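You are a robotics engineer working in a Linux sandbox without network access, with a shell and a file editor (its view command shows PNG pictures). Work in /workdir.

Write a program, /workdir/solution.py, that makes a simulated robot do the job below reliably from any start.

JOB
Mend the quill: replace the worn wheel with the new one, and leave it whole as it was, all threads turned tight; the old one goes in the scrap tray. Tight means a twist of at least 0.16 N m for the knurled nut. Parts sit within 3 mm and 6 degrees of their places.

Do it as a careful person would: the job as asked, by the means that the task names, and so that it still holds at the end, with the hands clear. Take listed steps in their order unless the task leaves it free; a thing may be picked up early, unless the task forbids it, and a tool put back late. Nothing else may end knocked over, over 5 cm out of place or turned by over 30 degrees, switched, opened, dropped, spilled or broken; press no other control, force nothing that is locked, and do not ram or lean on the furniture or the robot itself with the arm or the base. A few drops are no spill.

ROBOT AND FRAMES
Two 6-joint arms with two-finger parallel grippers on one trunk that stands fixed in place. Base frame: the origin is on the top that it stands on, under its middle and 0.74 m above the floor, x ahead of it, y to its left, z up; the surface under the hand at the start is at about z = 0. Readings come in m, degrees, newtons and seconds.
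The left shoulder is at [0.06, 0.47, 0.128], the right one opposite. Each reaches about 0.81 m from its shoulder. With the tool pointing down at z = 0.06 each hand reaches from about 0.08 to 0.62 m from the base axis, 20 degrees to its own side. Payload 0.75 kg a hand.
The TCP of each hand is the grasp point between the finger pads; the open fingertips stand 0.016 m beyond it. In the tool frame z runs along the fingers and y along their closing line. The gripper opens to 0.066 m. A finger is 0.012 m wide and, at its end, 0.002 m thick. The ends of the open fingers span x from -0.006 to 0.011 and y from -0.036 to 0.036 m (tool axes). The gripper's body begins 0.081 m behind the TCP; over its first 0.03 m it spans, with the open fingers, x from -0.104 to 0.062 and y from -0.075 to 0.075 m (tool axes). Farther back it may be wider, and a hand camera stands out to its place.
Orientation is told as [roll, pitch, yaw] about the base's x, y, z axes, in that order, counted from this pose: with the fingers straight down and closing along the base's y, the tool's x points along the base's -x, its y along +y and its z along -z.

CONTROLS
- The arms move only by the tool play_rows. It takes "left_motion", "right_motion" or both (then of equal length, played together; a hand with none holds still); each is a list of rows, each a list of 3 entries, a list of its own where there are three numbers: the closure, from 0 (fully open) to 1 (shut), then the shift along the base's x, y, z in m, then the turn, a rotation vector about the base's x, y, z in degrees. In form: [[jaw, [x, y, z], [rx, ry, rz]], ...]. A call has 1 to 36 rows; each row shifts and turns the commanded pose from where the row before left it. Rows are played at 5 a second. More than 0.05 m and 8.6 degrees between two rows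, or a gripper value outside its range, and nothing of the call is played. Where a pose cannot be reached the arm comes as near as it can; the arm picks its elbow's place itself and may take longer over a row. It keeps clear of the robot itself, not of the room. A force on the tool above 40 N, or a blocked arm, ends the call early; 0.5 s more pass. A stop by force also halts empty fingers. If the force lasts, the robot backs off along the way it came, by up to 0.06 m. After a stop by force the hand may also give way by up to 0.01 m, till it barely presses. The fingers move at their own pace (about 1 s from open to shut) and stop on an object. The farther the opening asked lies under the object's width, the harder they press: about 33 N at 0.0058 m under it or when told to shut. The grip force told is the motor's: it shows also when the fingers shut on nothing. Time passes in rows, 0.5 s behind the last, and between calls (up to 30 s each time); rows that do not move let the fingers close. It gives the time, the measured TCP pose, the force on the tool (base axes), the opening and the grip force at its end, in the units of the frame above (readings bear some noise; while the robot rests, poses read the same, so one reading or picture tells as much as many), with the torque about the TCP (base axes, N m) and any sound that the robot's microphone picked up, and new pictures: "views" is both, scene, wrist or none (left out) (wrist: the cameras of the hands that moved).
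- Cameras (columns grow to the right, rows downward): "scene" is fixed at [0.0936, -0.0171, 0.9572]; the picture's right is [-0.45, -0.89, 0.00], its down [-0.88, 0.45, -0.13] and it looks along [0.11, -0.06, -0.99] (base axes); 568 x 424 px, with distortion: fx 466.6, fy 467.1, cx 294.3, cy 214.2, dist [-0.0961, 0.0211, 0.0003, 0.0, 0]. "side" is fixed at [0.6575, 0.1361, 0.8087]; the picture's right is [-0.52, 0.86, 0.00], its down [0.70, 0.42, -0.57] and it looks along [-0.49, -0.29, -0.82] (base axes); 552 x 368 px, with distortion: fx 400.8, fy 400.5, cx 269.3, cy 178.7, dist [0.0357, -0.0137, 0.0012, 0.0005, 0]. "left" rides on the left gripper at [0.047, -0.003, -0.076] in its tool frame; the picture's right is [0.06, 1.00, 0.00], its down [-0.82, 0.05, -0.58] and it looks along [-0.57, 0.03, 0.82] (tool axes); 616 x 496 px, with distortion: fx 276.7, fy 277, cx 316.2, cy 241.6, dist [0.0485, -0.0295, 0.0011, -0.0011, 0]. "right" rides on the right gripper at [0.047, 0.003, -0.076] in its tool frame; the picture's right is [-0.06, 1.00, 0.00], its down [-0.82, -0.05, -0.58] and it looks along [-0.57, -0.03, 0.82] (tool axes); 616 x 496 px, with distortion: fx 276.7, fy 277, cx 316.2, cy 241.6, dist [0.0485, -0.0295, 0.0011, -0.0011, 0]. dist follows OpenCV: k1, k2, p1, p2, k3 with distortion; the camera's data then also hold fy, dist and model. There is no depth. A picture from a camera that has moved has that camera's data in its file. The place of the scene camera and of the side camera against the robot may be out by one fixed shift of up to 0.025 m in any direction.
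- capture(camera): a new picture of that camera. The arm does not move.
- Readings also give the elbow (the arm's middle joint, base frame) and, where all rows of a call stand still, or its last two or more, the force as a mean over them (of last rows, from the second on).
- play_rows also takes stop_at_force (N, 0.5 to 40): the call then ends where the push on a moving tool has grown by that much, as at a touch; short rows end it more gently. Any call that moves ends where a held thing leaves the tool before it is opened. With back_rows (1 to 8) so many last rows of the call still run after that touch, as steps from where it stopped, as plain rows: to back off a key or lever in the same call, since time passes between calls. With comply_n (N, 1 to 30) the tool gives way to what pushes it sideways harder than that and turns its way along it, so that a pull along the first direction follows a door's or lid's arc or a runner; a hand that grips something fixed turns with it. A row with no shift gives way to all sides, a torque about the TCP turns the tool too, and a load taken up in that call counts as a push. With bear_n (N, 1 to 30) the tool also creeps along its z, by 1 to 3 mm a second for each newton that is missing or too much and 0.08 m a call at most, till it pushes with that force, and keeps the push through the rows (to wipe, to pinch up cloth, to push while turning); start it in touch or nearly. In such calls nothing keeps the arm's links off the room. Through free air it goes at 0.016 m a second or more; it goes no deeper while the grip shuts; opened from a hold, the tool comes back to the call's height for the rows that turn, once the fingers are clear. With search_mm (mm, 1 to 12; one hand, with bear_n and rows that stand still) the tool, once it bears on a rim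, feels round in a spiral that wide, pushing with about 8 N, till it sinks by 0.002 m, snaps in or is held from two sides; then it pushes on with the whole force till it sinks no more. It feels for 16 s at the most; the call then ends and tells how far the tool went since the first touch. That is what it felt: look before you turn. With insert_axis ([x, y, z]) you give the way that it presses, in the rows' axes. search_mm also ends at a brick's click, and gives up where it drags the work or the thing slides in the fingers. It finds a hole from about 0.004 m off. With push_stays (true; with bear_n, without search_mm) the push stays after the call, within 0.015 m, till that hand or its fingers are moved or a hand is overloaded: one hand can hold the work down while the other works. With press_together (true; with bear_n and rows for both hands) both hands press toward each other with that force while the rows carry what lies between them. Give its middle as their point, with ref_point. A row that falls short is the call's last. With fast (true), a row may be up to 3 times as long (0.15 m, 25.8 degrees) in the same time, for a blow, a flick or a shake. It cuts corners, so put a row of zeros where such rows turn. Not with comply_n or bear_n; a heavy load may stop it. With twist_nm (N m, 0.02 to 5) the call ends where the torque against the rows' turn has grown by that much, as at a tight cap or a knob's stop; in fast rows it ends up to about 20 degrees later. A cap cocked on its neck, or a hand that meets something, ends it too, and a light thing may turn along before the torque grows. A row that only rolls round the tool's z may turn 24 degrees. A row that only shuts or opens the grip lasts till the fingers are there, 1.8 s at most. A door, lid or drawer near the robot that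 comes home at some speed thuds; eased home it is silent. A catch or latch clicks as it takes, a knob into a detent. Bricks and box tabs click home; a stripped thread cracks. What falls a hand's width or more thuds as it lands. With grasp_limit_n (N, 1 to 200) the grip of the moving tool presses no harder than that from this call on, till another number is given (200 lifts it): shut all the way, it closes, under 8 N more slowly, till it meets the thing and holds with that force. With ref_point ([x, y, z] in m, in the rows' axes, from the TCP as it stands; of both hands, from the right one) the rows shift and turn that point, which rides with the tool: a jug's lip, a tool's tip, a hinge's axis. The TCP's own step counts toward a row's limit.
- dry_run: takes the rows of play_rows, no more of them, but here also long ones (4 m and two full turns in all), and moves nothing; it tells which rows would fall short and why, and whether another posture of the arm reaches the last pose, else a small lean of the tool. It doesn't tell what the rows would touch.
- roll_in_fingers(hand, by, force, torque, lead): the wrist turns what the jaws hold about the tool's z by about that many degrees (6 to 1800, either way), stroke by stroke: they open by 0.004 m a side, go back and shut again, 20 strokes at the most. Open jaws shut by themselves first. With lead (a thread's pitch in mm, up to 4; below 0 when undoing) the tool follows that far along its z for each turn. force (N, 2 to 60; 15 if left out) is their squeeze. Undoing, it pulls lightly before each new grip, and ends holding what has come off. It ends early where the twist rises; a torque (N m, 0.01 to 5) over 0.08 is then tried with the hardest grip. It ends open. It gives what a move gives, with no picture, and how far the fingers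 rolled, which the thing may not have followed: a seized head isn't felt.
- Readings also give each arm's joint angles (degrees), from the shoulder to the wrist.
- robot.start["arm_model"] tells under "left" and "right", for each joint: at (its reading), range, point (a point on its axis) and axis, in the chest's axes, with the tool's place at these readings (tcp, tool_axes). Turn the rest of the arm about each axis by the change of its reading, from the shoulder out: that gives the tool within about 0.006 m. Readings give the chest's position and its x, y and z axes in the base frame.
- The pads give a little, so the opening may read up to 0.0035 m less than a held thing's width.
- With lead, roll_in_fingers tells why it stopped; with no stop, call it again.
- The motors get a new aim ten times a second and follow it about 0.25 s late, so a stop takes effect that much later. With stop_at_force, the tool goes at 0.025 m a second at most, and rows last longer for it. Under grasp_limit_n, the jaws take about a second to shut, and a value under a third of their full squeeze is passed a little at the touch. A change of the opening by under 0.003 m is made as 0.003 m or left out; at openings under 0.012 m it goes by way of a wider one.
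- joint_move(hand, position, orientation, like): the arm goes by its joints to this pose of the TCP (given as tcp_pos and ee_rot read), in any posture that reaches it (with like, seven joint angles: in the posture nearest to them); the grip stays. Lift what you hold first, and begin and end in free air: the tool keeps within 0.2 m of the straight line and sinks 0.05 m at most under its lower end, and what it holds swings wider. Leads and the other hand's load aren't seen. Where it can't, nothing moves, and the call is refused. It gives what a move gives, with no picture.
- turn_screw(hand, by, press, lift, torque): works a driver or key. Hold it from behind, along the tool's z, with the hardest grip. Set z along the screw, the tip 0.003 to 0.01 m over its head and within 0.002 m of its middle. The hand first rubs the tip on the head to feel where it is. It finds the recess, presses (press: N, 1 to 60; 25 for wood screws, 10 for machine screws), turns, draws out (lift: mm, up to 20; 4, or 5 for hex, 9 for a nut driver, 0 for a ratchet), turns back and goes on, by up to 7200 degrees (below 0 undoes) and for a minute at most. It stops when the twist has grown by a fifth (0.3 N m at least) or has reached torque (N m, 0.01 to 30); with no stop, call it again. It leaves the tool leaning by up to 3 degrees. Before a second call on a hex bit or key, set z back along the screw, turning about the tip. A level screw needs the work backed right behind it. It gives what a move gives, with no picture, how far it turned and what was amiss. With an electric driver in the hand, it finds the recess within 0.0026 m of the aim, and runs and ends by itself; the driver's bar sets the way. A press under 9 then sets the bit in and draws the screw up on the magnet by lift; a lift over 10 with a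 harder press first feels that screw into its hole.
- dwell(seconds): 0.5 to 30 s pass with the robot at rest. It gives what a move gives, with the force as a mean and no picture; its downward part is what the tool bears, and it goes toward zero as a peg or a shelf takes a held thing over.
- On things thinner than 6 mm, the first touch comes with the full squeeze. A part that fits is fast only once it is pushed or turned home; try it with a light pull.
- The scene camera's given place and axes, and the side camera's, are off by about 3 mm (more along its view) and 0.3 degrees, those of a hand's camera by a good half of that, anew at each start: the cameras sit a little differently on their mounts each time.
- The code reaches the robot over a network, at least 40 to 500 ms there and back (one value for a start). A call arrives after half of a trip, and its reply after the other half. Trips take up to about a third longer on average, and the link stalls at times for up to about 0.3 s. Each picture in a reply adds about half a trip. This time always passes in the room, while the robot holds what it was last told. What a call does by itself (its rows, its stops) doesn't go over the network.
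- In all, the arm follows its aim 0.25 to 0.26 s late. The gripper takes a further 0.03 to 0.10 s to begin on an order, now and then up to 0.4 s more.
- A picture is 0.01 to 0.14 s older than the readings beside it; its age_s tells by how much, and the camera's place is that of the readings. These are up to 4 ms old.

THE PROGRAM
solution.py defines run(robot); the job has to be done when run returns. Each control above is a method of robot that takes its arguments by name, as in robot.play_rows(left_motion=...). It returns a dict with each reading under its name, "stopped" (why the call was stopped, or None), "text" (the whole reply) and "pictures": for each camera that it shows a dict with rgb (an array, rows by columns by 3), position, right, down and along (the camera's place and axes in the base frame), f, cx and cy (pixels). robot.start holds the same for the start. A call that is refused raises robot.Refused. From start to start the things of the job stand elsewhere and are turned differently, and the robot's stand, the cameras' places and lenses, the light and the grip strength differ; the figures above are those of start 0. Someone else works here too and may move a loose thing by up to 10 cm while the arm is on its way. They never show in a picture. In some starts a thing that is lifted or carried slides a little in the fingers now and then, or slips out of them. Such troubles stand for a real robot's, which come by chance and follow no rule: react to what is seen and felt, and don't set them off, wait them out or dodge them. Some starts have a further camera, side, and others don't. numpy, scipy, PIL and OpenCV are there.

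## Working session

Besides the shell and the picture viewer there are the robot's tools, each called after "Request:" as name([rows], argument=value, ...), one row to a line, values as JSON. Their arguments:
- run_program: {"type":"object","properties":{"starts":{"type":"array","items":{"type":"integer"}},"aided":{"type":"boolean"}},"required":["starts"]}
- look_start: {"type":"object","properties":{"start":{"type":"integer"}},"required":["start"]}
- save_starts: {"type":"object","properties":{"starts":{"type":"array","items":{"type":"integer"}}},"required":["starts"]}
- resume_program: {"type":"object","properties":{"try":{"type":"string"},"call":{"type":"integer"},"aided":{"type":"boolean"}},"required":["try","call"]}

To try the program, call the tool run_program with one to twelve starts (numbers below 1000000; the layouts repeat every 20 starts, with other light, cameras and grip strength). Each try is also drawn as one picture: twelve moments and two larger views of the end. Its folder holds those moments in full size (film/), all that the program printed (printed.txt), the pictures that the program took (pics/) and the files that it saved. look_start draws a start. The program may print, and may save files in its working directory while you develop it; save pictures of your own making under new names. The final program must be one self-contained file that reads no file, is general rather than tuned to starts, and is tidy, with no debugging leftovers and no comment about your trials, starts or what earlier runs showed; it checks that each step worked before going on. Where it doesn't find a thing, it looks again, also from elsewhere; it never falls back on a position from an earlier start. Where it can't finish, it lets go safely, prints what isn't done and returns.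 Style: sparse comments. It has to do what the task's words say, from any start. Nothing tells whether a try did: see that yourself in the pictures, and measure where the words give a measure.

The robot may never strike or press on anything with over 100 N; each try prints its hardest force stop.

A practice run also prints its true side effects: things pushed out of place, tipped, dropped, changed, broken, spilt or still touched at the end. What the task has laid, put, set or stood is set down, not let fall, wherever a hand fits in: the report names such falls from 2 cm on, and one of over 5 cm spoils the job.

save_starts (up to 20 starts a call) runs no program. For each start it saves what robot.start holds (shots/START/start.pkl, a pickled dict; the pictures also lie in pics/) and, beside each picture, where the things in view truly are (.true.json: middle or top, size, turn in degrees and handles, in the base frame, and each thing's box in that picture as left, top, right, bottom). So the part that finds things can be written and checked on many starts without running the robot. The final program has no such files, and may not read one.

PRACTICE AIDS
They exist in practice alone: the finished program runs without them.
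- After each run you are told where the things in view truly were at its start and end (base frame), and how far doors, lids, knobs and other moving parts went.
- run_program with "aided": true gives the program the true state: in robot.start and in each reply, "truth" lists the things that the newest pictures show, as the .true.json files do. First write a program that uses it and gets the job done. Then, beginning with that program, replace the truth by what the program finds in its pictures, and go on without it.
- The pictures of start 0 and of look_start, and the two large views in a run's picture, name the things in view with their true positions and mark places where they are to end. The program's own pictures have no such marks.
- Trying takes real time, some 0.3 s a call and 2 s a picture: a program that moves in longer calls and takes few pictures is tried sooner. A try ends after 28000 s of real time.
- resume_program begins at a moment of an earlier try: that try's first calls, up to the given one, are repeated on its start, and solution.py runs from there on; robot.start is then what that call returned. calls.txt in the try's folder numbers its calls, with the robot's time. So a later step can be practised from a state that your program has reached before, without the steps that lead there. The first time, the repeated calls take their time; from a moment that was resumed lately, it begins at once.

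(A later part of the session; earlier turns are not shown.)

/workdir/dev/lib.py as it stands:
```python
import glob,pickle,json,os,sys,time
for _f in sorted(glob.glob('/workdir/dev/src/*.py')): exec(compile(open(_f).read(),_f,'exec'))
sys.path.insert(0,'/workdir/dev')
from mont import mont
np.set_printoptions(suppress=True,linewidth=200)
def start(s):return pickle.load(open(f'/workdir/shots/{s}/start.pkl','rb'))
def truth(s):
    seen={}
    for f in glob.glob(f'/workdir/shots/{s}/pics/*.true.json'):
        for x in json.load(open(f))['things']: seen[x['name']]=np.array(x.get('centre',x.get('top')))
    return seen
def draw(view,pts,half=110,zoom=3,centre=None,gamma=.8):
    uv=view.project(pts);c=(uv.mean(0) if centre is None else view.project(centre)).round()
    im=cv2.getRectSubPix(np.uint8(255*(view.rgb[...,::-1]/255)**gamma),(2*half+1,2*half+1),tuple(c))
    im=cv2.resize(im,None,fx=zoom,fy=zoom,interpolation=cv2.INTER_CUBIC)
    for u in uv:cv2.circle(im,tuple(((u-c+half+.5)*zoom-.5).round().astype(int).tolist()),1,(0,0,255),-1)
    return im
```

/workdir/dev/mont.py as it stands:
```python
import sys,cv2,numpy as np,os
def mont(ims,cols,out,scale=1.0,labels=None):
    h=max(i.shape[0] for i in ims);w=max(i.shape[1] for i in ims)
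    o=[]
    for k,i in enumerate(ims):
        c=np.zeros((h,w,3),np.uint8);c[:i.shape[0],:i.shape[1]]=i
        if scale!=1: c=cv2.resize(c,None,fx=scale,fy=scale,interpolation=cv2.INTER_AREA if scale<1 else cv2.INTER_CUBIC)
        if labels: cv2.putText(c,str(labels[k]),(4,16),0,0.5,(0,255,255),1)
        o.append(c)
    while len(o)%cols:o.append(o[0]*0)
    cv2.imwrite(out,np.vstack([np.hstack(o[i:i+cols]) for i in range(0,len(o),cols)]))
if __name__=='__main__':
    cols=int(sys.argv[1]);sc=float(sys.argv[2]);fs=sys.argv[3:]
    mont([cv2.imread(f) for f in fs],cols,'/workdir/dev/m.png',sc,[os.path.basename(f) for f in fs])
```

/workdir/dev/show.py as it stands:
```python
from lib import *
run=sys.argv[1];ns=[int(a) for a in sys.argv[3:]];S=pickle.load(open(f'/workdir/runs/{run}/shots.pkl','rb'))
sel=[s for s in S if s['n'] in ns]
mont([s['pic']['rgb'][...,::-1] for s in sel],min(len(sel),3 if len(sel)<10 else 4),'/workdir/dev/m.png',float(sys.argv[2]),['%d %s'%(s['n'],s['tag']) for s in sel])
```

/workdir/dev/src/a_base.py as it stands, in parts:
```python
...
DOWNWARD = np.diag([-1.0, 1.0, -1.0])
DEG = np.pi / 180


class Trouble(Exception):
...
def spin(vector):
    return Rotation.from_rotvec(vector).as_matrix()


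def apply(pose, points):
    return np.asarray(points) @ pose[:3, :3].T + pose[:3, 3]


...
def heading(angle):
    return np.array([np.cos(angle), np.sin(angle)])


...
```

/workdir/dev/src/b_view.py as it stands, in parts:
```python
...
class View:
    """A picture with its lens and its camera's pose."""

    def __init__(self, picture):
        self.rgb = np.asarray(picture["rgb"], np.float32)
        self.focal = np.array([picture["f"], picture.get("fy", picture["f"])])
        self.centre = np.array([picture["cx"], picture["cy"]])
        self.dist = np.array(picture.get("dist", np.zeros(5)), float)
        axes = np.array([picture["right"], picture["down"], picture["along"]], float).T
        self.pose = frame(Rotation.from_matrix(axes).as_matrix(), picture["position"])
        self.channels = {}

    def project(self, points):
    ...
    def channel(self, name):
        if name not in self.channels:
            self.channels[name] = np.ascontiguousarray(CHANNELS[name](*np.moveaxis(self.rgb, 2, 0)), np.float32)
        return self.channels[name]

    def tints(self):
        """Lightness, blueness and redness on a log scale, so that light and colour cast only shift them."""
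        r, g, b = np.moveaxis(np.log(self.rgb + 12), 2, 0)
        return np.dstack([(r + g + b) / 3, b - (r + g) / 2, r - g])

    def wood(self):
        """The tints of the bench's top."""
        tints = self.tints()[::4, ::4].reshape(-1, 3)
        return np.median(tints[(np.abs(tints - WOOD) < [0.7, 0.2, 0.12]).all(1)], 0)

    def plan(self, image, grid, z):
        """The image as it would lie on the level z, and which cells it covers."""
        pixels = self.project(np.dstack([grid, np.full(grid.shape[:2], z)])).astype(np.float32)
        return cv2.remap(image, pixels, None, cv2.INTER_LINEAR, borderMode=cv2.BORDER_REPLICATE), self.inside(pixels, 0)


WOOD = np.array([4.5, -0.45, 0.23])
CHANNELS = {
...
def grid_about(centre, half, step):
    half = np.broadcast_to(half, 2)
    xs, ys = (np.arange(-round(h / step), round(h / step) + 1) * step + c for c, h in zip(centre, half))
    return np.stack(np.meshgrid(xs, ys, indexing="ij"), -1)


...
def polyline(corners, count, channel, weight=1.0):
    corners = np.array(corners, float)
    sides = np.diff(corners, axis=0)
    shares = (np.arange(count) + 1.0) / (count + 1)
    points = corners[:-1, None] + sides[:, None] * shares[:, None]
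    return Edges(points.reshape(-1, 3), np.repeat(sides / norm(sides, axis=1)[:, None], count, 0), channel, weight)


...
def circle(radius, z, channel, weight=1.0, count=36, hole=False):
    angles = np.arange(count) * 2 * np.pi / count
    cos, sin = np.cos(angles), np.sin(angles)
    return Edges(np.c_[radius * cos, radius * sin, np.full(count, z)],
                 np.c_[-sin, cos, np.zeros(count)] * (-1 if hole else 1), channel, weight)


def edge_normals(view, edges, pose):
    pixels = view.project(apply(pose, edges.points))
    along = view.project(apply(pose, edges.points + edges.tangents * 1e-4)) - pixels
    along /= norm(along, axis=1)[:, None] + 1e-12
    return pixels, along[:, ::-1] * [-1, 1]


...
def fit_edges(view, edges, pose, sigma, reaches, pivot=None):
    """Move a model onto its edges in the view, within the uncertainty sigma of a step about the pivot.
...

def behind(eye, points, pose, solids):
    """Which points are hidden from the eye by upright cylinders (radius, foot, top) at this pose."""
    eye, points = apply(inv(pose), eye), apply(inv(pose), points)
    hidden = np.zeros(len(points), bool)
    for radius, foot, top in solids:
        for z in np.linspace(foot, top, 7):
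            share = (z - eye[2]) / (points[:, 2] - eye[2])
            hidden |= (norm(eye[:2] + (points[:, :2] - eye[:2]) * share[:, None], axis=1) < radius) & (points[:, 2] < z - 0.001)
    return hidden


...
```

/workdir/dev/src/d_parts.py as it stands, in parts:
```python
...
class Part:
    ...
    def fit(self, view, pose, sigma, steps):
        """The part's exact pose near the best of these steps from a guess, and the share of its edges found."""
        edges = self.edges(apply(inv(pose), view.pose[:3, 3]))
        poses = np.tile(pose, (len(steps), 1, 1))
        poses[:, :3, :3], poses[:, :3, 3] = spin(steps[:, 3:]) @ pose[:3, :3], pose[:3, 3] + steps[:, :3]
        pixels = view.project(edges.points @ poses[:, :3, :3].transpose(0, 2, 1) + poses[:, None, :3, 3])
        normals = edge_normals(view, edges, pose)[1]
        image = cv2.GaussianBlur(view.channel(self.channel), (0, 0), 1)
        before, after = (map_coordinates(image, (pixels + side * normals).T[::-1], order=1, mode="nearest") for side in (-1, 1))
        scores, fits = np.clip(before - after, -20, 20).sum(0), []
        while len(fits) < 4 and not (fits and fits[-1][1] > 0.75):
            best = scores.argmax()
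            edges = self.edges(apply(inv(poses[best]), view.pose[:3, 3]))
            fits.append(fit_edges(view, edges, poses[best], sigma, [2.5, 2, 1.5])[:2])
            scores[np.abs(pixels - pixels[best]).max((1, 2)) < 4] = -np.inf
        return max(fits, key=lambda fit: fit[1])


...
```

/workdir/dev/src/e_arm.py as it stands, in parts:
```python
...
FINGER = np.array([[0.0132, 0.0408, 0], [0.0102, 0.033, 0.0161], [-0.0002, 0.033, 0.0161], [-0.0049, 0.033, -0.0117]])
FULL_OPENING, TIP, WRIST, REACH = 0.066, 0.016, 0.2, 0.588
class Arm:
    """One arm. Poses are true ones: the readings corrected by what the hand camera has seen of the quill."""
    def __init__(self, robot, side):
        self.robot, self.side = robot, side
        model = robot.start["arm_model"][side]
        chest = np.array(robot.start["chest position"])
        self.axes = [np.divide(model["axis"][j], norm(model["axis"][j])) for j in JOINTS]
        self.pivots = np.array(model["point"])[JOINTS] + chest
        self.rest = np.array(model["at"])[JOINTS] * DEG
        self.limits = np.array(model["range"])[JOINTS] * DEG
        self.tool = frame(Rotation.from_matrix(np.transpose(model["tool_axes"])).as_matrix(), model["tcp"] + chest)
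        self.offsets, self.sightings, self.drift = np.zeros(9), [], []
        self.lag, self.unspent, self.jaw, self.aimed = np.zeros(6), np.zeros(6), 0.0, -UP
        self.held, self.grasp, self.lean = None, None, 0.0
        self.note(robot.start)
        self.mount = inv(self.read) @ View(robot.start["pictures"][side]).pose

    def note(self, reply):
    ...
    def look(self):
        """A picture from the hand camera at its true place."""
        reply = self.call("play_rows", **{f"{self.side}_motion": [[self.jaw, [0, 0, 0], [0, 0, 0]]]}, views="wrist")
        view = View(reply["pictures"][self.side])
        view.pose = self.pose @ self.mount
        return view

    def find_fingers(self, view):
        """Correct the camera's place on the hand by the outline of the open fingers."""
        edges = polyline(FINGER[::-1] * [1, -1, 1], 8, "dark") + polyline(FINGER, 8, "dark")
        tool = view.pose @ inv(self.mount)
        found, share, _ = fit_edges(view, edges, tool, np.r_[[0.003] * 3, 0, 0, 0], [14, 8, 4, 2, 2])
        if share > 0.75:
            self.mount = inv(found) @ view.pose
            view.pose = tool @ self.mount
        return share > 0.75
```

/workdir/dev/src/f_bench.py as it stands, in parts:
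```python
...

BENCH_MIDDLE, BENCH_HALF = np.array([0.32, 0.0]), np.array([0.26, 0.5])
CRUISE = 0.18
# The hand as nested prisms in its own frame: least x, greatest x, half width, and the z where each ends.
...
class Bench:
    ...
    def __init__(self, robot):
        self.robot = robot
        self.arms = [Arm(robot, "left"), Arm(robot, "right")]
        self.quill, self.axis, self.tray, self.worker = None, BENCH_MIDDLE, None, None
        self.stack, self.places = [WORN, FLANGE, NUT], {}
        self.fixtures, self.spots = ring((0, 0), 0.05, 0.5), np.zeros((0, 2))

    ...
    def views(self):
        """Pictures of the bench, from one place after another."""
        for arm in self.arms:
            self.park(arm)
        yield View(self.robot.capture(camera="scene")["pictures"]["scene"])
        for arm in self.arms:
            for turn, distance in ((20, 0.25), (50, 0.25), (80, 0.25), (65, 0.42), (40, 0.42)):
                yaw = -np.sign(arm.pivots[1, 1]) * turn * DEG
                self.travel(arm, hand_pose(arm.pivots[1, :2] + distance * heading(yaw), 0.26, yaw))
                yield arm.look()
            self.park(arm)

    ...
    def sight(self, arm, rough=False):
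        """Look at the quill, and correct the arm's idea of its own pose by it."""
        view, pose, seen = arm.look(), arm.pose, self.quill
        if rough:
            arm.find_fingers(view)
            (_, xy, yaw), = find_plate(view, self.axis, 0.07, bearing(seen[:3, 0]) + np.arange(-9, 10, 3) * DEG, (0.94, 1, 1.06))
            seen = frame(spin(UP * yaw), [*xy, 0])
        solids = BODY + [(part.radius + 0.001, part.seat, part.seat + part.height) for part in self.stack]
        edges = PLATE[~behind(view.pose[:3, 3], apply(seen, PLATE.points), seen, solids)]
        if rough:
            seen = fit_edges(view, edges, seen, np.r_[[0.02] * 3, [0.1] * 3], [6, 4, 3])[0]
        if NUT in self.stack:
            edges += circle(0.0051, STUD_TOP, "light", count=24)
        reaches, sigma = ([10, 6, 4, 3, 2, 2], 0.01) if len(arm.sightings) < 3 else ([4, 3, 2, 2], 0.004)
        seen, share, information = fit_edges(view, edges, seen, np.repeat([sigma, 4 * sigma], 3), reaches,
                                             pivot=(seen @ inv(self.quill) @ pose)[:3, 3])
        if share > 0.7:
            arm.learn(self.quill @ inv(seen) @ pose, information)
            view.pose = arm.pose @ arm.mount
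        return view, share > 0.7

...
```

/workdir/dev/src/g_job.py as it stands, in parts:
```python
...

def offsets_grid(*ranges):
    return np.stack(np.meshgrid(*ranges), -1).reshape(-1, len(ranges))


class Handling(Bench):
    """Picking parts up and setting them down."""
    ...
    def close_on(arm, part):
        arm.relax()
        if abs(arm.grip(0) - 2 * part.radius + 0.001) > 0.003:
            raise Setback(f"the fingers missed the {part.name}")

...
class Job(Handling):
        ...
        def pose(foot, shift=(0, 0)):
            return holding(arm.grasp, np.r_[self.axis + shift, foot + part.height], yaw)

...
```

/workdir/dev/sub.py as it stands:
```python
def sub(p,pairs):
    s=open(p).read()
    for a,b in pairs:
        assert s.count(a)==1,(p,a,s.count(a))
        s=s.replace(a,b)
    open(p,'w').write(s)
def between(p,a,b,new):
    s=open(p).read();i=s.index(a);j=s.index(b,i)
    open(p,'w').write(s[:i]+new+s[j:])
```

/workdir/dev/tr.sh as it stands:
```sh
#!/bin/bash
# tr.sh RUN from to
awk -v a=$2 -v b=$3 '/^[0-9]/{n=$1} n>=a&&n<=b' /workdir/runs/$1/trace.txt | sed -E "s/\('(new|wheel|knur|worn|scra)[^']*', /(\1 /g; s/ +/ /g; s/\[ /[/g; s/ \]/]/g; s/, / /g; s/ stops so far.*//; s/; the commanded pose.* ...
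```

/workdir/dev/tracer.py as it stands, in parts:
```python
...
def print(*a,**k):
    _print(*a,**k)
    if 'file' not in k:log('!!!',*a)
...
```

```bash
cd /workdir
cat > dev/t17.py <<'E'
from lib import *
import re
for d in sorted(glob.glob('/workdir/runs/01[3-9]*')):
    try:S=pickle.load(open(d+'/shots.pkl','rb'))
    except Exception as e:continue
    T=open(d+'/trace.txt').read().split('\n')
    A=[];b=[];ops=[]
    for l in T:
        m=re.match(r'(\d+) t\d+ (.) (\S+)\s+tcp \[([^\]]*)\] yaw (-?\d+).* op (\S+)',l)
        if m and (m[3].endswith('grip_nut.close_on.grip') or m[3].endswith('unscrew.roll_to')) and 'stopped' not in l and int(m[1])<100:
            p=np.array(m[4].split(),float);y=heading(float(m[5])*DEG+np.pi/2);A.append(y);b.append(y@p[:2]);side=m[2]
            if 'close_on' in m[3]:ops.append(float(m[6]))
    if len(A)<4:continue
    a=np.linalg.lstsq(np.array(A),np.array(b),rcond=None)[0]
    s=[x for x in S if 'mount' in x][:2]
    v=View(s[0]['pic']);out=[]
    for x in [x for x in S if 'mount' in x and x['tag'].endswith('calibrate.sight')][:6]:
        v=View(x['pic']);m0=s[0]['mount'];tool=v.pose@inv(m0)
        edges = polyline(FINGER[::-1] * [1, -1, 1], 8, "dark") + polyline(FINGER, 8, "dark")
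        f,share,_=fit_edges(v,edges,tool,np.r_[[0.003]*3,0,0,0],[14,8,4,2,2])
        out.append('%s %.2f'%(((inv(f)@v.pose)[:3,3]*1e3-m0[:3,3]*1e3).round(1),share))
    print(os.path.basename(d),side,'axis',(a).round(1),'op',min(ops),'used',((s[1]['mount']-s[0]['mount'])[:3,3]*1e3).round(1),'|',*out[::2])
E
cd dev && python3 t17.py
```

```text
013_start0 r axis [-0.7 -0.8] op 0.0307 used [ 0.1 -0.1  1.8] | [ 0.1 -0.1  1.8] 0.98 [ 0.1 -0.1  2.1] 1.00 [ 0.1 -0.   1.8] 1.00
013_start19 r axis [-0.4 -0.8] op 0.0309 used [ 1.7 -0.6  0.8] | [ 1.7 -0.6  0.8] 0.96 [ 1.6 -0.6  1.2] 0.96 [ 1.6 -0.6  0.8] 0.96
013_start2 l axis [-0.9  0.8] op 0.0307 used [-2.6 -1.9  0.4] | [-2.6 -1.9  0.4] 1.00 [-2.5 -1.8  0.2] 0.96 [-2.6 -1.9  0.4] 1.00
014_start1 l axis [-0.7  0.8] op 0.0305 used [ 1.6  1.5 -0.1] | [ 1.6  1.5 -0.1] 0.96 [ 1.6  1.4 -0.1] 1.00 [ 1.6  1.5 -0. ] 1.00
014_start10 l axis [-1.1  1.1] op 0.0308 used [ 2.7 -1.6 -3.9] | [ 2.7 -1.6 -3.9] 0.96 [ 2.8 -1.6 -4. ] 0.94 [ 2.8 -1.6 -4. ] 0.98
014_start11 l axis [-0.6  1. ] op 0.0307 used [ 1.2 -1.8 -1.4] | [ 1.2 -1.8 -1.4] 0.92 [ 1.2 -1.8 -1.3] 1.00 [ 1.2 -1.8 -1.3] 1.00
014_start12 l axis [-0.9  0.9] op 0.0306 used [-0.1  1.3  0.8] | [-0.1  1.3  0.8] 1.00 [-0.   1.3  0.8] 0.96 [-0.   1.2  0.7] 0.98
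014_start13 l axis [-0.8  0.9] op 0.0307 used [-0.2 -0.1 -0.8] | [-0.2 -0.1 -0.8] 0.98 [-0.2 -0.1 -0.7] 1.00 [-0.2 -0.1 -0.8] 1.00
014_start14 l axis [-0.9  0.3] op 0.0306 used [ 1.5 -1.  -1.7] | [ 1.5 -1.  -1.7] 1.00 [ 1.5 -1.  -1.6] 1.00 [ 1.5 -1.  -1.4] 1.00
014_start15 l axis [-0.3  0.8] op 0.0308 used [-1.9 -0.2  1.9] | [-1.9 -0.2  1.9] 1.00 [-1.9 -0.2  2. ] 1.00 [-1.9 -0.2  1.9] 1.00
014_start17 l axis [-1.   0.4] op 0.0307 used [1.8 1.7 1.4] | [1.8 1.7 1.4] 1.00 [1.9 1.7 1.5] 1.00 [1.9 1.7 1.4] 1.00
014_start18 l axis [-0.7  0.7] op 0.0307 used [ 1.9 -2.  -1. ] | [ 1.9 -2.  -1. ] 0.90 [ 2.  -2.2 -1.1] 0.92 [ 1.7 -2.1 -1. ] 0.88
014_start3 l axis [-0.1  0.9] op 0.0308 used [0.  0.4 3.2] | [0.  0.4 3.2] 1.00 [0.  0.4 3.2] 1.00 [-0.   0.4  3.4] 1.00
014_start6 l axis [-0.8  1.1] op 0.0308 used [0.6 2.1 0.6] | [0.6 2.1 0.6] 1.00 [0.6 2.1 0.7] 1.00 [0.6 2.1 0.8] 1.00
014_start9 l axis [-0.7  1. ] op 0.0308 used [ 0.7 -0.2 -0.1] | [ 0.7 -0.2 -0.1] 1.00 [ 0.7 -0.2 -0.1] 1.00 [ 0.7 -0.2 -0.1] 1.00
016_start26 l axis [-0.5  1.2] op 0.0308 used [ 1.9  0.2 -1.3] | [ 1.9  0.2 -1.3] 1.00 [ 1.9  0.2 -1.3] 1.00 [ 1.9  0.2 -1.2] 1.00
017_start20 r axis [-1.  -0.8] op 0.0308 used [ 1.4 -1.3 -1.9] | [ 1.4 -1.3 -1.9] 1.00 [ 1.3 -1.4 -1.7] 1.00 [ 1.3 -1.3 -1.8] 1.00
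017_start21 l axis [-0.7  0.7] op 0.0308 used [0.3 0.4 0.4] | [0.3 0.4 0.4] 0.90 [0.3 0.4 0.5] 0.94 [0.3 0.4 0.7] 0.83
017_start22 l axis [-0.9  0.7] op 0.0307 used [ 0.3 -1.4  1. ] | [ 0.3 -1.4  1. ] 1.00 [ 0.3 -1.4  0.9] 1.00 [ 0.3 -1.4  0.9] 1.00
017_start23 l axis [-0.4  1.2] op 0.0308 used [0.4 2.5 0.8] | [0.4 2.5 0.8] 1.00 [0.4 2.5 0.8] 1.00 [0.4 2.5 0.8] 1.00
017_start24 l axis [-1.3  1. ] op 0.0309 used [ 1.7 -0.5 -2.7] | [ 1.7 -0.5 -2.7] 1.00 [ 1.8 -0.5 -2.7] 1.00 [ 1.8 -0.5 -2.7] 1.00
017_start25 l axis [-1.   0.7] op 0.0308 used [1.  2.  0.4] | [1.  2.  0.4] 1.00 [1.  1.9 0.4] 1.00 [1.  2.  0.4] 1.00
017_start27 l axis [-0.9  0.7] op 0.0307 used [ 1.8  0.  -2. ] | [ 1.8  0.  -2. ] 1.00 [ 1.8  0.  -2. ] 1.00 [ 1.8  0.  -2. ] 1.00
017_start28 l axis [-0.5  1.2] op 0.0308 used [ 3.5  1.4 -1.5] | [ 3.5  1.4 -1.5] 0.94 [ 3.5  1.4 -1.6] 1.00 [ 3.5  1.4 -1.5] 1.00
017_start29 l axis [-0.8  0.9] op 0.0307 used [ 1.3  1.8 -1.3] | [ 1.3  1.8 -1.3] 1.00 [ 1.3  1.8 -1.4] 1.00 [ 1.3  1.8 -1.3] 1.00
017_start30 l axis [-0.9  0.5] op 0.0308 used [-0.1 -1.3  0.8] | [-0.1 -1.3  0.8] 0.94 [-0.  -1.3  0.5] 0.98 [-0.1 -1.3  0.5] 0.98
017_start31 l axis [-1.   0.7] op 0.0309 used [3.7 1.2 2.7] | [3.7 1.2 2.7] 1.00 [3.7 1.2 2.7] 1.00 [3.7 1.2 2.7] 1.00
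017_start37 l axis [-0.9  0.6] op 0.0307 used [ 0.2  0.5 -0.6] | [ 0.2  0.5 -0.6] 1.00 [ 0.2  0.5 -0.6] 1.00 [ 0.2  0.5 -0.6] 1.00
018_start32 l axis [-0.9  0.8] op 0.0308 used [-0.8 -0.1  0.9] | [-0.8 -0.1  0.9] 0.98 [-0.8 -0.1  0.9] 1.00 [-0.8 -0.1  0.9] 0.98
019_start33 l axis [-0.5  0.9] op 0.0306 used [ 1.6  3.3 -0.2] | [ 1.6  3.3 -0.2] 1.00 [ 1.6  3.3 -0.1] 1.00 [ 1.6  3.3 -0.2] 0.96
019_start34 l axis [-0.9  0.5] op 0.0308 used [-2.   2.3  1.5] | [-2.   2.3  1.5] 1.00 [-2.   2.3  1.6] 1.00 [-2.   2.3  1.5] 1.00
019_start35 l axis [-0.8  1.4] op 0.0306 used [ 1.7 -0.6 -1.3] | [ 1.7 -0.6 -1.3] 1.00 [ 1.7 -0.6 -1.2] 1.00 [ 1.7 -0.6 -1.2] 1.00
019_start36 l axis [-2.1  3.3] op 0.0301 used [0. 0. 0.] | [ 2.8  0.8 -0.5] 0.69 [ 2.9  0.7 -0.9] 0.83 [ 2.9  0.7 -0.9] 0.73
019_start38 l axis [-0.6  0.9] op 0.0304 used [-0.8  2.4 -0.2] | [-0.8  2.4 -0.2] 0.96 [-0.5  2.3 -0.5] 0.92 [-0.8  2.3 -0.5] 0.92
019_start39 r axis [-0.5 -1. ] op 0.0309 used [0. 0. 0.] | [  3.9  -3.  -15.1] 0.46 [  2.3  -1.7 -10.9] 0.44 [  2.1  -1.5 -10.4] 0.44
019_start40 r axis [-1.3 -0.9] op 0.0308 used [ 2.2  0.3 -3.2] | [ 2.2  0.3 -3.2] 0.98 [ 2.1  0.3 -3. ] 1.00 [ 2.2  0.3 -3.1] 1.00
019_start41 l axis [-0.9  0.8] op 0.0308 used [-0.1  0.9  1.6] | [-0.1  0.9  1.6] 0.98 [-0.1  0.9  1.6] 0.98 [-0.2  0.9  1.6] 0.96
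019_start42 l axis [-0.7  1. ] op 0.0304 used [1.2 0.7 3. ] | [1.2 0.7 3. ] 0.94 [1.2 0.7 3. ] 0.96 [1.2 0.7 3. ] 0.92
019_start43 l axis [-0.1  1.3] op 0.0306 used [ 0.8 -0.8  0.8] | [ 0.8 -0.8  0.8] 1.00 [ 0.8 -0.8  0.7] 0.98 [ 0.8 -0.8  0.7] 1.00
019_start44 l axis [-0.8  0.7] op 0.0307 used [ 1.4 -0.9 -2.5] | [ 1.4 -0.9 -2.5] 0.90 [ 1.5 -0.9 -2.6] 0.98 [ 1.4 -0.9 -2.7] 1.00
019_start49 r axis [-0.4 -1.3] op 0.0308 used [0.6 0.9 1.6] | [0.6 0.9 1.6] 0.96 [0.6 0.8 2. ] 0.98 [0.6 0.8 2. ] 1.00
```

```bash
cd /workdir && for r in runs/01[346]_* runs/017*; do awk '/put_aside.examine/&&!d{f=1} f&&/fit nut moved/{print; d=1; f=0}' $r/trace.txt; done | sed -E 's/ +/ /g' | cut -c1-80 | paste - - | head -20
cat > dev/t18.py <<'E'
from lib import *
ims=[]
for r in ('019_start36','019_start39','017_start21'):
    S=pickle.load(open(f'/workdir/runs/{r}/shots.pkl','rb'));x=[x for x in S if 'mount' in x][0]
    v=View(x['pic']);tool=v.pose@inv(x['mount'])
    edges = polyline(FINGER[::-1] * [1, -1, 1], 8, "dark") + polyline(FINGER, 8, "dark")
    im=np.uint8(v.rgb[...,::-1]).copy()
    for u in v.project(apply(tool,edges.points)):cv2.circle(im,tuple(u.round().astype(int).tolist()),1,(0,0,255),-1)
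    ims.append(im)
mont(ims,3,'/workdir/dev/m.png',.8,['a']*3)
E
cd dev; python3 t18.py
```

```text
 fit nut moved [-1.14 0.04 -1.81 0.16 0.66 -0. ] share 0.89	 fit nut moved [-0.61 -0.5 -7.97 0.04 -0.7 0. ] share 0.86
 fit nut moved [-0.93 0.7 -0.59 -0.04 0.31 0. ] share 0.86	 fit nut moved [-0.79 0.23 -0.86 -0.03 -0.98 -0. ] share 0.86
 fit nut moved [-1.45 0.21 -0.59 -0.04 -0.37 0. ] share 0.87	 fit nut moved [-0.65 0.19 -1.89 -0.11 -0.75 -0. ] share 0.97
 fit nut moved [ 0.81 0.34 -4. -0.06 -0.46 -0. ] share 0.86	 fit nut moved [-0.62 0.2 -0.91 0.1 -0.08 -0. ] share 0.93
 fit nut moved [-0.25 0.28 -0.65 -0.06 -0.85 -0. ] share 0.84	 fit nut moved [-0.21 0.22 -1.52 -0.08 -0.19 -0. ] share 0.87
 fit nut moved [ 0.18 0.13 1.69 0.01 1.62 -0. ] share 0.89	 fit nut moved [-0.47 0.18 -0.33 0.02 -0.47 0. ] share 0.90
 fit nut moved [-0.17 0.22 -0.76 0.09 -0.22 0. ] share 0.84	 fit nut moved [-0.68 0.07 -1. -0.08 -0.32 -0. ] share 0.86
 fit nut moved [ 0.18 0.23 -1.29 -0. -0.98 -0. ] share 0.87	 fit nut moved [-0.36 0.22 -1.32 -0.07 0.36 -0. ] share 0.91
 fit nut moved [-0.65 0.32 -1.14 -0. -0.36 0. ] share 0.86	 fit nut moved [-0. 0.14 -1.23 0.05 -1.73 0. ] share 0.83
 fit nut moved [-2.08 -0.75 2.21 0. 0. -0. ] share 0.90	 fit nut moved [-0.16 0.15 -2. 0.16 -0.79 0. ] share 0.93
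 fit nut moved [-0.82 0.16 -1.47 -0.11 -0.16 -0. ] share 0.89	 fit nut moved [ 1.68 1.74 1.15 -0. -0. -0. ] share 0.81
 fit nut moved [-0.46 0.06 -1.91 0.2 -1.1 0. ] share 0.87	 fit nut moved [-0.44 0.2 -1.04 -0.1 -0.38 -0. ] share 0.93
```

View /workdir/dev/m.png

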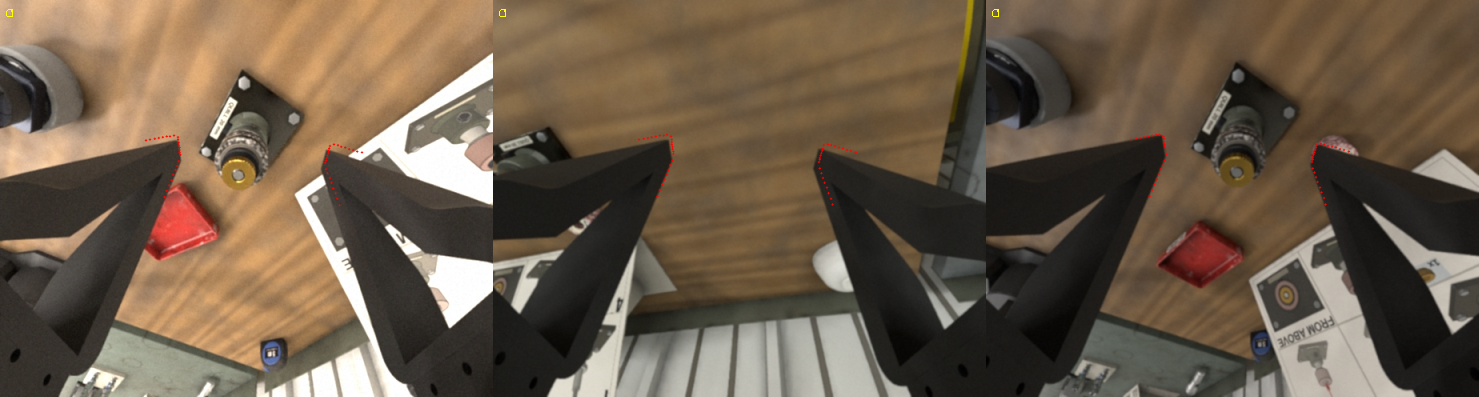

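```bash
cd /workdir && bash dev/tr.sh 019_start39 0 30 130 | grep -v 'truth\|travel miss' | sed -E 's/ F \[.*//' | head -60; cd dev; python3 show.py 019_start39 .8 3
```

```text
1 t4 l views.park.travel.move tcp [70.3 495.5 251.5] yaw 0 tilt [-1. -1.1]
2 t7 r views.park.travel.move tcp [70.3 -495.1 248.2] yaw 0 tilt [-0.9 0.8]
3 capture
 notice new wheel True [0.442 0.015 0.032]
 notice_tray False None
4 capture
 notice_tray False None
5 t12 l locate_tray.views.travel.move tcp [-32.7 388.2 263.8] yaw -20 tilt [0.8 -0.4]
6 t13 l survey.locate_tray.views.look tcp [-34.6 386.8 263.5] yaw -20 tilt [0.7 -0.4]
 notice_tray False None
7 t15 l locate_tray.views.travel.move tcp [-101.2 280. 258.1] yaw -50 tilt [-0.4 0.6]
8 t16 l survey.locate_tray.views.look tcp [-101.9 278.7 258.3] yaw -50 tilt [-0.2 0.4]
 notice_tray False None
9 t18 l locate_tray.views.travel.move tcp [-222.6 227.1 260.2] yaw -79 tilt [-0. -0.]
10 t20 l survey.locate_tray.views.look tcp [-223.4 225.9 260.4] yaw -80 tilt [0. -0.1]
 notice_tray True [0.28870526 -0.40001053]
11 t24 l engage.park.travel.move tcp [64.2 497.2 247.6] yaw -0 tilt [-0.1 -0.2]
12 t25 r inspect.engage.calibrate.grip tcp [66.8 -494.8 248.6] yaw -0 tilt [-0.6 0.8]
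13 t30 r engage.calibrate.travel.move tcp [-25.9 -42.1 233.2] yaw 61 tilt [-0. -0.2]
14 t31 r engage.calibrate.sight.look tcp [-25.9 -41. 233.4] yaw 61 tilt [0. -0.1]
 learn surprise [16.09 -9.04 4.19 -2.46 0.3 2.28]
 sight True
15 t34 r engage.calibrate.travel.move tcp [-92.5 -17.5 209.3] yaw 26 tilt [0.6 -1.4]
16 t35 r engage.calibrate.sight.look tcp [-92.7 -17.5 209.5] yaw 25 tilt [0.6 -1.4]
 learn surprise [-3.68 -1.03 -0.65 0.12 -0.38 0.06]
 sight True
17 t38 r engage.calibrate.travel.move tcp [33. -87.2 212.9] yaw 95 tilt [-2.5 -0.1]
18 t39 r engage.calibrate.sight.look tcp [33.3 -87.2 213.] yaw 95 tilt [-2.5 -0.1]
 learn surprise [1.22 -2.19 0.28 0.43 0.12 -0.1]
 sight True
19 t42 r engage.calibrate.travel.move tcp [-51.6 -85.8 190.6] yaw 61 tilt [0.7 -1.4]
20 t43 r engage.calibrate.sight.look tcp [-51.9 -86.2 190.6] yaw 61 tilt [0.8 -1.1]
 learn surprise [-0.93 -2.12 -1.96 0.17 0.02 0.14]
 sight True
21 t45 r engage.calibrate.travel.move tcp [-13.8 -26.4 197.5] yaw 60 tilt [-0.1 -0.1]
22 t46 r engage.calibrate.sight.look tcp [-13. -25.2 198.3] yaw 60 tilt [-0. -0.]
 learn surprise [-0.25 0.62 -0.33 0.1 -0.14 0.07]
 sight True
23 t47 r engage.calibrate.travel.move tcp [-1.1 -1.9 176.] yaw 60 tilt [0.1 0.6]
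24 t48 r engage.calibrate.sight.look tcp [-1.5 -1.7 175.1] yaw 60 tilt [0.1 0.6]
 learn surprise [0.23 -0.01 -0.05 -0.1 0.01 0.02]
 sight True
25 t50 r round_nut.inspect.travel.move tcp [1.7 0. 174.1] yaw 60 tilt [-0.1 -0.7]
26 t51 r round_nut.inspect.sight.look tcp [1.9 0.2 174.6] yaw 60 tilt [-0.1 -0.7]
 learn surprise [-0.15 0.23 -0.37 -0. 0.06 0.04]
 sight True
 fit nut moved [0.51 0.79 -1.32 0. -0. 0.] share 0.54
 inspect nut -0.0013229776290930584
27 t52 r unscrew.round_nut.come_round.settle tcp [-0.1 -0.5 155.8] yaw 61 tilt [-1. -1.7]
28 t54 r unscrew.round_nut.come_round.settle tcp [-0.2 0.6 153.7] yaw 61 tilt [-1. -1.4]
29 t55 r unscrew.round_nut.come_round.settle tcp [0.6 0.3 153.1] yaw 62 tilt [-0.5 -1.1]
30 t56 r unscrew.round_nut.come_round.settle tcp [0. -1.2 154.4] yaw 62 tilt [-0.5 -0.9]
```

View /workdir/dev/m.png

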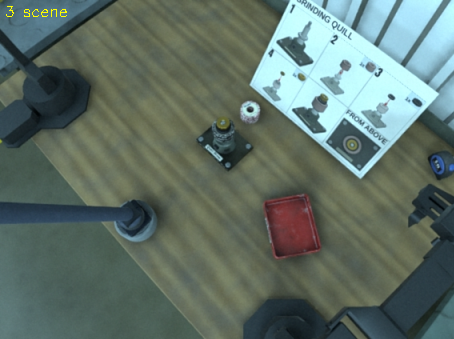

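```bash
cd /workdir && ls shots | tr '\n' ' '; cat > dev/t19.py <<'E'
from lib import *
rows=[]
def bench(v):
    g=grid_about((.3,0),(.15,.35),.005);t,s=v.plan(v.tints(),g,0);t=t[s];t=t[t[:,0]>3.75]
    return np.median(t,0)
for d in sorted(glob.glob('/workdir/runs/01[3-9]*')):
    try:S=pickle.load(open(d+'/shots.pkl','rb'))
    except Exception as e:continue
    sc=[x for x in S if x['tag']=='scene'][0];c=[x for x in S if x['tag'].endswith('calibrate.sight')]
    rows.append([bench(View(sc['pic'])),bench(View(c[0]['pic']))])
for s in sorted(os.listdir('/workdir/shots'),key=int):
    p=start(s)['pictures'];rows.append([bench(View(p['scene'])),bench(View(p['left']))])
R=np.array(rows);print(len(R))
for k in (0,1):print(np.percentile(R[:,k],[0,3,10,50,90,97,100],axis=0).T.round(2), R[:,k].std(0).round(2))
E
cd dev; python3 t19.py
```

```text
0 1 10 11 12 13 14 15 16 17 18 19 2 3 4 5 6 7 8 9 61
[[ 4.31  4.36  4.39  4.49  4.62  4.65  4.8 ]
 [-0.53 -0.49 -0.48 -0.42 -0.37 -0.32 -0.16]
 [-0.06  0.14  0.19  0.22  0.25  0.26  0.29]] [0.09 0.05 0.05]
[[ 4.33  4.37  4.46  4.55  4.65  4.74  4.94]
 [-0.49 -0.49 -0.46 -0.42 -0.37 -0.33 -0.32]
 [ 0.16  0.17  0.19  0.22  0.24  0.25  0.26]] [0.1  0.04 0.02]
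```

```bash
cd /workdir/dev && cp -r src src_bak1 && cat > ed.py <<'E'
from sub import *
sub('src/a_base.py',[('''DEG = np.pi / 180
''','''DEG = np.pi / 180
BENCH_MIDDLE, BENCH_HALF = np.array([0.32, 0.0]), np.array([0.26, 0.5])
''')])
sub('src/f_bench.py',[('''BENCH_MIDDLE, BENCH_HALF = np.array([0.32, 0.0]), np.array([0.26, 0.5])
''',''),
('''        self.arms = [Arm(robot, "left"), Arm(robot, "right")]
''','''        self.arms = [Arm(robot, "left"), Arm(robot, "right")]
        self.gains = View(robot.start["pictures"]["scene"]).balance()
'''),
('["pictures"]["scene"])\n        for arm','["pictures"]["scene"], self.gains)\n        for arm'),
('''        if rough:
            arm.find_fingers(view)
''','''        arm.find_fingers(view)
        if rough:
''')])
sub('src/b_view.py',[('''    def __init__(self, picture):
        self.rgb = np.asarray(picture["rgb"], np.float32)
''','''    def __init__(self, picture, gains=1.0):
        self.rgb = np.float32(np.asarray(picture["rgb"]) * gains)
'''),
('''    def wood(self):
        """The tints of the bench's top."""
        tints = self.tints()[::4, ::4].reshape(-1, 3)
        return np.median(tints[(np.abs(tints - WOOD) < [0.7, 0.2, 0.12]).all(1)], 0)
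''','''    def balance(self):
        """The gains that give the bench's top, the commonest middling colour where it lies, its plain look."""
        grid = grid_about(BENCH_MIDDLE, BENCH_HALF * 0.8, 0.012)
        tints, shown = self.plan(cv2.blur(self.tints(), (5, 5)), grid, 0)
        alike = (np.abs(tints[shown][:, None] - tints[shown]) < [0.3, 0.08, 0.05]).all(2)
        likely = np.exp(-0.5 * norm((tints[shown] - WOOD) / [0.45, 0.3, 0.3], axis=1) ** 2)
        return WOOD_RGB / np.median(self.plan(self.rgb, grid, 0)[0][shown][alike[(alike.sum(1) * likely).argmax()]], 0)

    def wood(self):
        """The tints of the bench's top."""
        tints = self.tints()[::4, ::4].reshape(-1, 3)
        return np.median(np.vstack([tints[(np.abs(tints - WOOD) < [0.7, 0.2, 0.12]).all(1)], WOOD]), 0)
'''),
('WOOD = np.array([4.5, -0.45, 0.23])','WOOD, WOOD_RGB = np.array([4.55, -0.42, 0.22]), np.array([110, 86, 60])'),
('''def behind(eye,''','''def search_edges(view, edges_at, pose, sigma, steps):
    """Fit a model from the best of these steps from a guess; gives its pose and the share of its edges found."""
    edges = edges_at(pose)
    poses = np.tile(pose, (len(steps), 1, 1))
    poses[:, :3, :3], poses[:, :3, 3] = spin(steps[:, 3:]) @ pose[:3, :3], pose[:3, 3] + steps[:, :3]
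    pixels = view.project(edges.points @ poses[:, :3, :3].transpose(0, 2, 1) + poses[:, None, :3, 3])
    normals = edge_normals(view, edges, pose)[1]
    image = cv2.GaussianBlur(view.channel(edges.channel[0]), (0, 0), 1)
    before, after = (map_coordinates(image, (pixels + side * normals).T[::-1], order=1, mode="nearest") for side in (-1, 1))
    scores, fits = np.clip(before - after, -20, 20).sum(0), []
    while len(fits) < 4 and not (fits and fits[-1][1] > 0.75):
        best = scores.argmax()
        fits.append(fit_edges(view, edges_at(poses[best]), poses[best], sigma, [2.5, 2, 1.5])[:2])
        scores[np.abs(pixels - pixels[best]).max((1, 2)) < 4] = -np.inf
    return max(fits, key=lambda fit: fit[1])


def offsets_grid(*ranges):
    return np.stack(np.meshgrid(*ranges), -1).reshape(-1, len(ranges))


def behind(eye,''')])
between('src/d_parts.py','''        """The part's exact pose near the best''','\n\nBLOTTER','''        return search_edges(view, lambda pose: self.edges(apply(inv(pose), view.pose[:3, 3])), pose, sigma, steps)
''')
sub('src/g_job.py',[('''def offsets_grid(*ranges):
    return np.stack(np.meshgrid(*ranges), -1).reshape(-1, len(ranges))


''','')])
between('src/e_arm.py','    def find_fingers(self, view):','        return share > 0.75\n','''    def find_fingers(self, view):
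        """Correct the camera's place on the hand by the outline of the open fingers, until that is well known."""
        if self.mount_share < 0.9 and self.opening > FULL_OPENING - 0.0005:
            tool, view.pose = view.pose @ inv(self.mount), self.mount
            edges = polyline(FINGER[::-1] * [1, -1, 1], 8, "dark") + polyline(FINGER, 8, "dark")
            steps = offsets_grid(*[np.arange(-6, 7) * 0.001] * 3, [0], [0], [0])
            found, share = search_edges(view, lambda _: edges, np.eye(4), np.r_[[0.003] * 3, 0, 0, 0], steps)
            if share > self.mount_share:
                self.mount, self.mount_share = inv(found) @ self.mount, share
            view.pose = tool @ self.mount
''')
sub('src/e_arm.py',[('        return share > 0.75\n',''),
('''        self.mount = inv(self.read) @ View(robot.start["pictures"][side]).pose
''','''        view = View(robot.start["pictures"][side])
        self.gains, self.mount, self.mount_share = view.balance(), inv(self.read) @ view.pose, 0.6
        self.find_fingers(view)
'''),
('View(reply["pictures"][self.side])','View(reply["pictures"][self.side], self.gains)')])
E
python3 ed.py && cat > t19.py <<'E'
from lib import *
class R:pass
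def wood_rgb(v):
    t=v.tints();m=(np.abs(t-v.wood())<[.2,.06,.04]).all(2);return np.median(v.rgb[m],0)
out=[];W=[]
for d in sorted(glob.glob('/workdir/runs/01[3-9]*')):
    try:S=pickle.load(open(d+'/shots.pkl','rb'))
    except Exception as e:continue
    sc=[x for x in S if x['tag']=='scene'][0];g=View(sc['pic']).balance();v=View(sc['pic'],g)
    W.append(v.wood())
    C=[x for x in S if x['tag'].endswith('calibrate.sight')][:6];res=[]
    for x in C:
        a=Arm.__new__(Arm);a.mount=C[0]['mount'].copy();a.mount_share=0;a.opening=.066
        v=View(x['pic']);a.find_fingers(v);res.append(np.r_[(a.mount-C[0]['mount'])[:3,3]*1e3,a.mount_share])
    res=np.array(res);dev=np.abs(res[:,:3]-np.median(res[:,:3],0)).max(1)
    if dev.max()>.6 or res[:,3].min()<.8 or np.abs(np.log(g)).max()>.3:print(os.path.basename(d),g.round(2),res[:,3].round(2),dev.round(1))
print(np.mean(W,0),np.std(W,0))
for s in range(20):
    st=start(s);r=R();r.start=st;t=time.time();A=[Arm(r,k) for k in('left','right')]
    print(s,[(a.gains.round(2),round(a.mount_share,2)) for a in A],View(st['pictures']['scene']).balance().round(2),round(time.time()-t,2))
E
python3 t19.py | sed -E 's/array|np.float64//g'
```

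```text
014_start10 [1.24 1.27 1.4 ] [0.94 1.   0.96 0.98 0.98 0.96] [0.1 0.1 0.1 0.  0.  0. ]
019_start36 [1.01 1.02 1.03] [0.69 0.71 0.83 0.83 0.73 0.77] [0.2 0.1 0.1 0.3 0.1 0.2]
019_start39 [1.11 0.81 0.7 ] [1.   1.   0.98 1.   1.   0.98] [0.1 0.  0.1 0.  0.1 0.1]
019_start42 [0.93 0.95 0.95] [0.94 0.96 0.96 1.   0.94 0.85] [0.  0.7 0.  0.2 0.1 0. ]
019_start43 [0.76 0.73 0.73] [1. 1. 1. 1. 1. 1.] [0.1 0.  0.1 0.  0.  0.1]
[ 4.56761194 -0.41427256  0.21613715] [0.00979941 0.00643107 0.00212926]
0 [(([0.96, 0.97, 0.93]), (1.0)), (([0.97, 0.96, 0.92]), (0.98))] [1.07 1.07 1.03] 0.23
1 [(([0.92, 0.92, 0.95]), (1.0)), (([1.02, 0.96, 0.94]), (1.0))] [1.1  1.08 1.12] 0.25
2 [(([0.98, 1.  , 1.02]), (0.96)), (([0.98, 1.01, 1.02]), (0.96))] [1.13 1.1  1.07] 0.28
3 [(([0.93, 0.96, 0.96]), (1.0)), (([0.96, 0.98, 0.95]), (0.98))] [1.04 1.04 1.  ] 0.25
4 [(([0.99, 1.01, 1.03]), (1.0)), (([0.88, 0.87, 0.86]), (0.94))] [0.93 0.94 0.95] 0.25
5 [(([1.21, 1.18, 1.21]), (1.0)), (([1.01, 1.  , 1.05]), (0.85))] [1.01 0.99 1.02] 0.25
6 [(([0.99, 0.98, 0.94]), (1.0)), (([0.85, 0.87, 0.82]), (0.85))] [0.95 0.96 0.89] 0.18
7 [(([1.1 , 1.09, 1.14]), (0.94)), (([1.13, 1.16, 1.24]), (1.0))] [1.09 1.05 1.05] 0.26
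8 [(([0.92, 0.95, 1.02]), (1.0)), (([1.  , 1.06, 1.16]), (1.0))] [1.03 1.09 1.17] 0.24
9 [(([1.18, 1.21, 1.26]), (0.96)), (([1.11, 1.15, 1.18]), (0.71))] [1.06 1.1  1.07] 0.25
10 [(([1.06, 1.07, 1.1 ]), (0.92)), (([1.15, 1.22, 1.35]), (1.0))] [1.24 1.28 1.41] 0.16
11 [(([0.92, 0.88, 0.89]), (0.85)), (([1.12, 1.12, 1.13]), (1.0))] [0.97 0.99 1.03] 0.2
12 [(([0.93, 0.93, 0.88]), (0.88)), (([0.97, 0.93, 0.89]), (1.0))] [0.95 0.91 0.86] 0.25
13 [(([1.08, 1.06, 1.08]), (1.0)), (([1.03, 1.02, 1.02]), (1.0))] [0.97 0.95 0.94] 0.25
14 [(([0.98, 1.  , 1.03]), (1.0)), (([1.02, 1.02, 1.06]), (0.98))] [0.95 0.97 1.  ] 0.25
15 [(([0.88, 0.88, 0.92]), (1.0)), (([0.86, 0.86, 0.88]), (0.94))] [0.85 0.87 0.92] 0.25
16 [(([0.98, 1.02, 1.08]), (0.94)), (([1.27, 1.35, 1.5 ]), (1.0))] [1.1  1.2  1.33] 0.18
17 [(([0.91, 0.94, 1.01]), (1.0)), (([0.83, 0.88, 0.92]), (0.92))] [0.89 0.91 0.93] 0.25
18 [(([0.88, 0.9 , 0.91]), (0.94)), (([0.98, 1.  , 1.01]), (0.77))] [1.09 1.08 1.1 ] 0.25
19 [(([0.96, 0.92, 0.87]), (0.98)), (([1.06, 1.04, 0.99]), (1.0))] [1.22 1.21 1.19] 0.19
```

```bash
cd /workdir/dev && cat > t20.py <<'E'
from lib import *
KEY={'nut':'knur','flange':'whee','worn wheel':'worn','new wheel':'new '}
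cases=[]
for d in sorted(glob.glob('/workdir/runs/01[89]*')):
    S=pickle.load(open(d+'/shots.pkl','rb'));cur=None
    for s in S:
        if 'case' not in s:continue
        if s['tag']=='scene':
            cur=dict(run=os.path.basename(d),name=s['case'][0],scene=s,views=[],first=[x for x in S if x['tag']=='scene'][0],cal=[x for x in S if x['tag'].endswith('calibrate.sight')][0]);cases.append(cur)
        else:cur['views'].append(s)
out=[]
for c in cases:
    t=next((t for s in [c['scene']]+c['views'] for t in s['truth'] or [] if t['name'][:4]==KEY[c['name']] and 'centre' in t),None)
    if t and c['views']:c['t']=t;out.append(c)
pickle.dump(out,open('cases.pkl','wb'))
print(out[0]['t'])
for k,c in enumerate(out):
    rel=inv(c['scene']['Q'])@np.r_[np.array(c['t']['centre'])[:2]+c['scene']['shift'],0,1]
    print(k,c['run'][4:],c['name'],(rel[:2]*1e3).round(),c['t']['tilt'],c['t']['foot_top_z'],len(c['views']),end=' | ' if k%2==0 else '\n')
ims=[];labs=[]
for k,c in enumerate(out):
    if c['name'] in('nut','flange'):
        for s in c['views'][:1]+c['views'][-1:]:
            v=View(s['pic']);v.pose=s['cam'];p=np.array(c['t']['centre'])+np.r_[c['scene']['shift'],0]
            u=v.project(p);im=cv2.getRectSubPix(np.uint8(v.rgb[...,::-1]),(70,70),tuple(u));ims.append(cv2.resize(im,None,fx=2.2,fy=2.2,interpolation=cv2.INTER_CUBIC));labs.append('%d %d'%(k,c['t']['tilt']))
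mont(ims,10,'/workdir/dev/m.png',1,labs)
E
python3 t20.py
```

```text
{'name': 'wheel flange', 'centre': [0.32, -0.021, 0.013], 'size': [0.04, 0.04, 0.01], 'yaw': -75.0, 'tilt': 26, 'foot_top_z': [-0.002, 0.028]}
0 start32 flange [  5. -71.] 26 [-0.002, 0.028] 1 | 1 start32 worn wheel [-22.  94.] 11 [-0.001, 0.042] 4
2 start33 nut [-15.  74.] 152 [-0.001, 0.029] 4 | 3 start33 flange [30. 48.] 0 [0.01, 0.02] 4
4 start33 worn wheel [79.  7.] 90 [-0.002, 0.058] 1 | 5 start34 nut [ -8. 146.] 180 [0.0, 0.015] 4
6 start34 flange [ 37. -54.] 0 [0.01, 0.02] 4 | 7 start35 nut [-37. -57.] 0 [0.01, 0.025] 1
8 start35 flange [ -2. -80.] 17 [-0.001, 0.022] 1 | 9 start38 nut [-100.   24.] 0 [0.0, 0.015] 4
10 start38 flange [76. 11.] 67 [-0.008, 0.048] 4 | 11 start40 nut [ 46. -83.] 0 [0.0, 0.015] 4
12 start40 flange [ -36. -114.] 138 [-0.002, 0.043] 4 | 13 start41 nut [25. 93.] 180 [0.0, 0.015] 4
14 start41 worn wheel [-214.  232.] 90 [-0.011, 0.067] 4 | 15 start42 new wheel [77.  7.] 11 [-0.002, 0.044] 1
16 start43 nut [-126.  -49.] 180 [0.0, 0.015] 4 | 17 start43 flange [ 65. -61.] 162 [-0.001, 0.022] 1
18 start44 nut [-61.  80.] 0 [0.0, 0.015] 4 | 19 start44 flange [  7. -56.] 0 [0.01, 0.02] 1
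```

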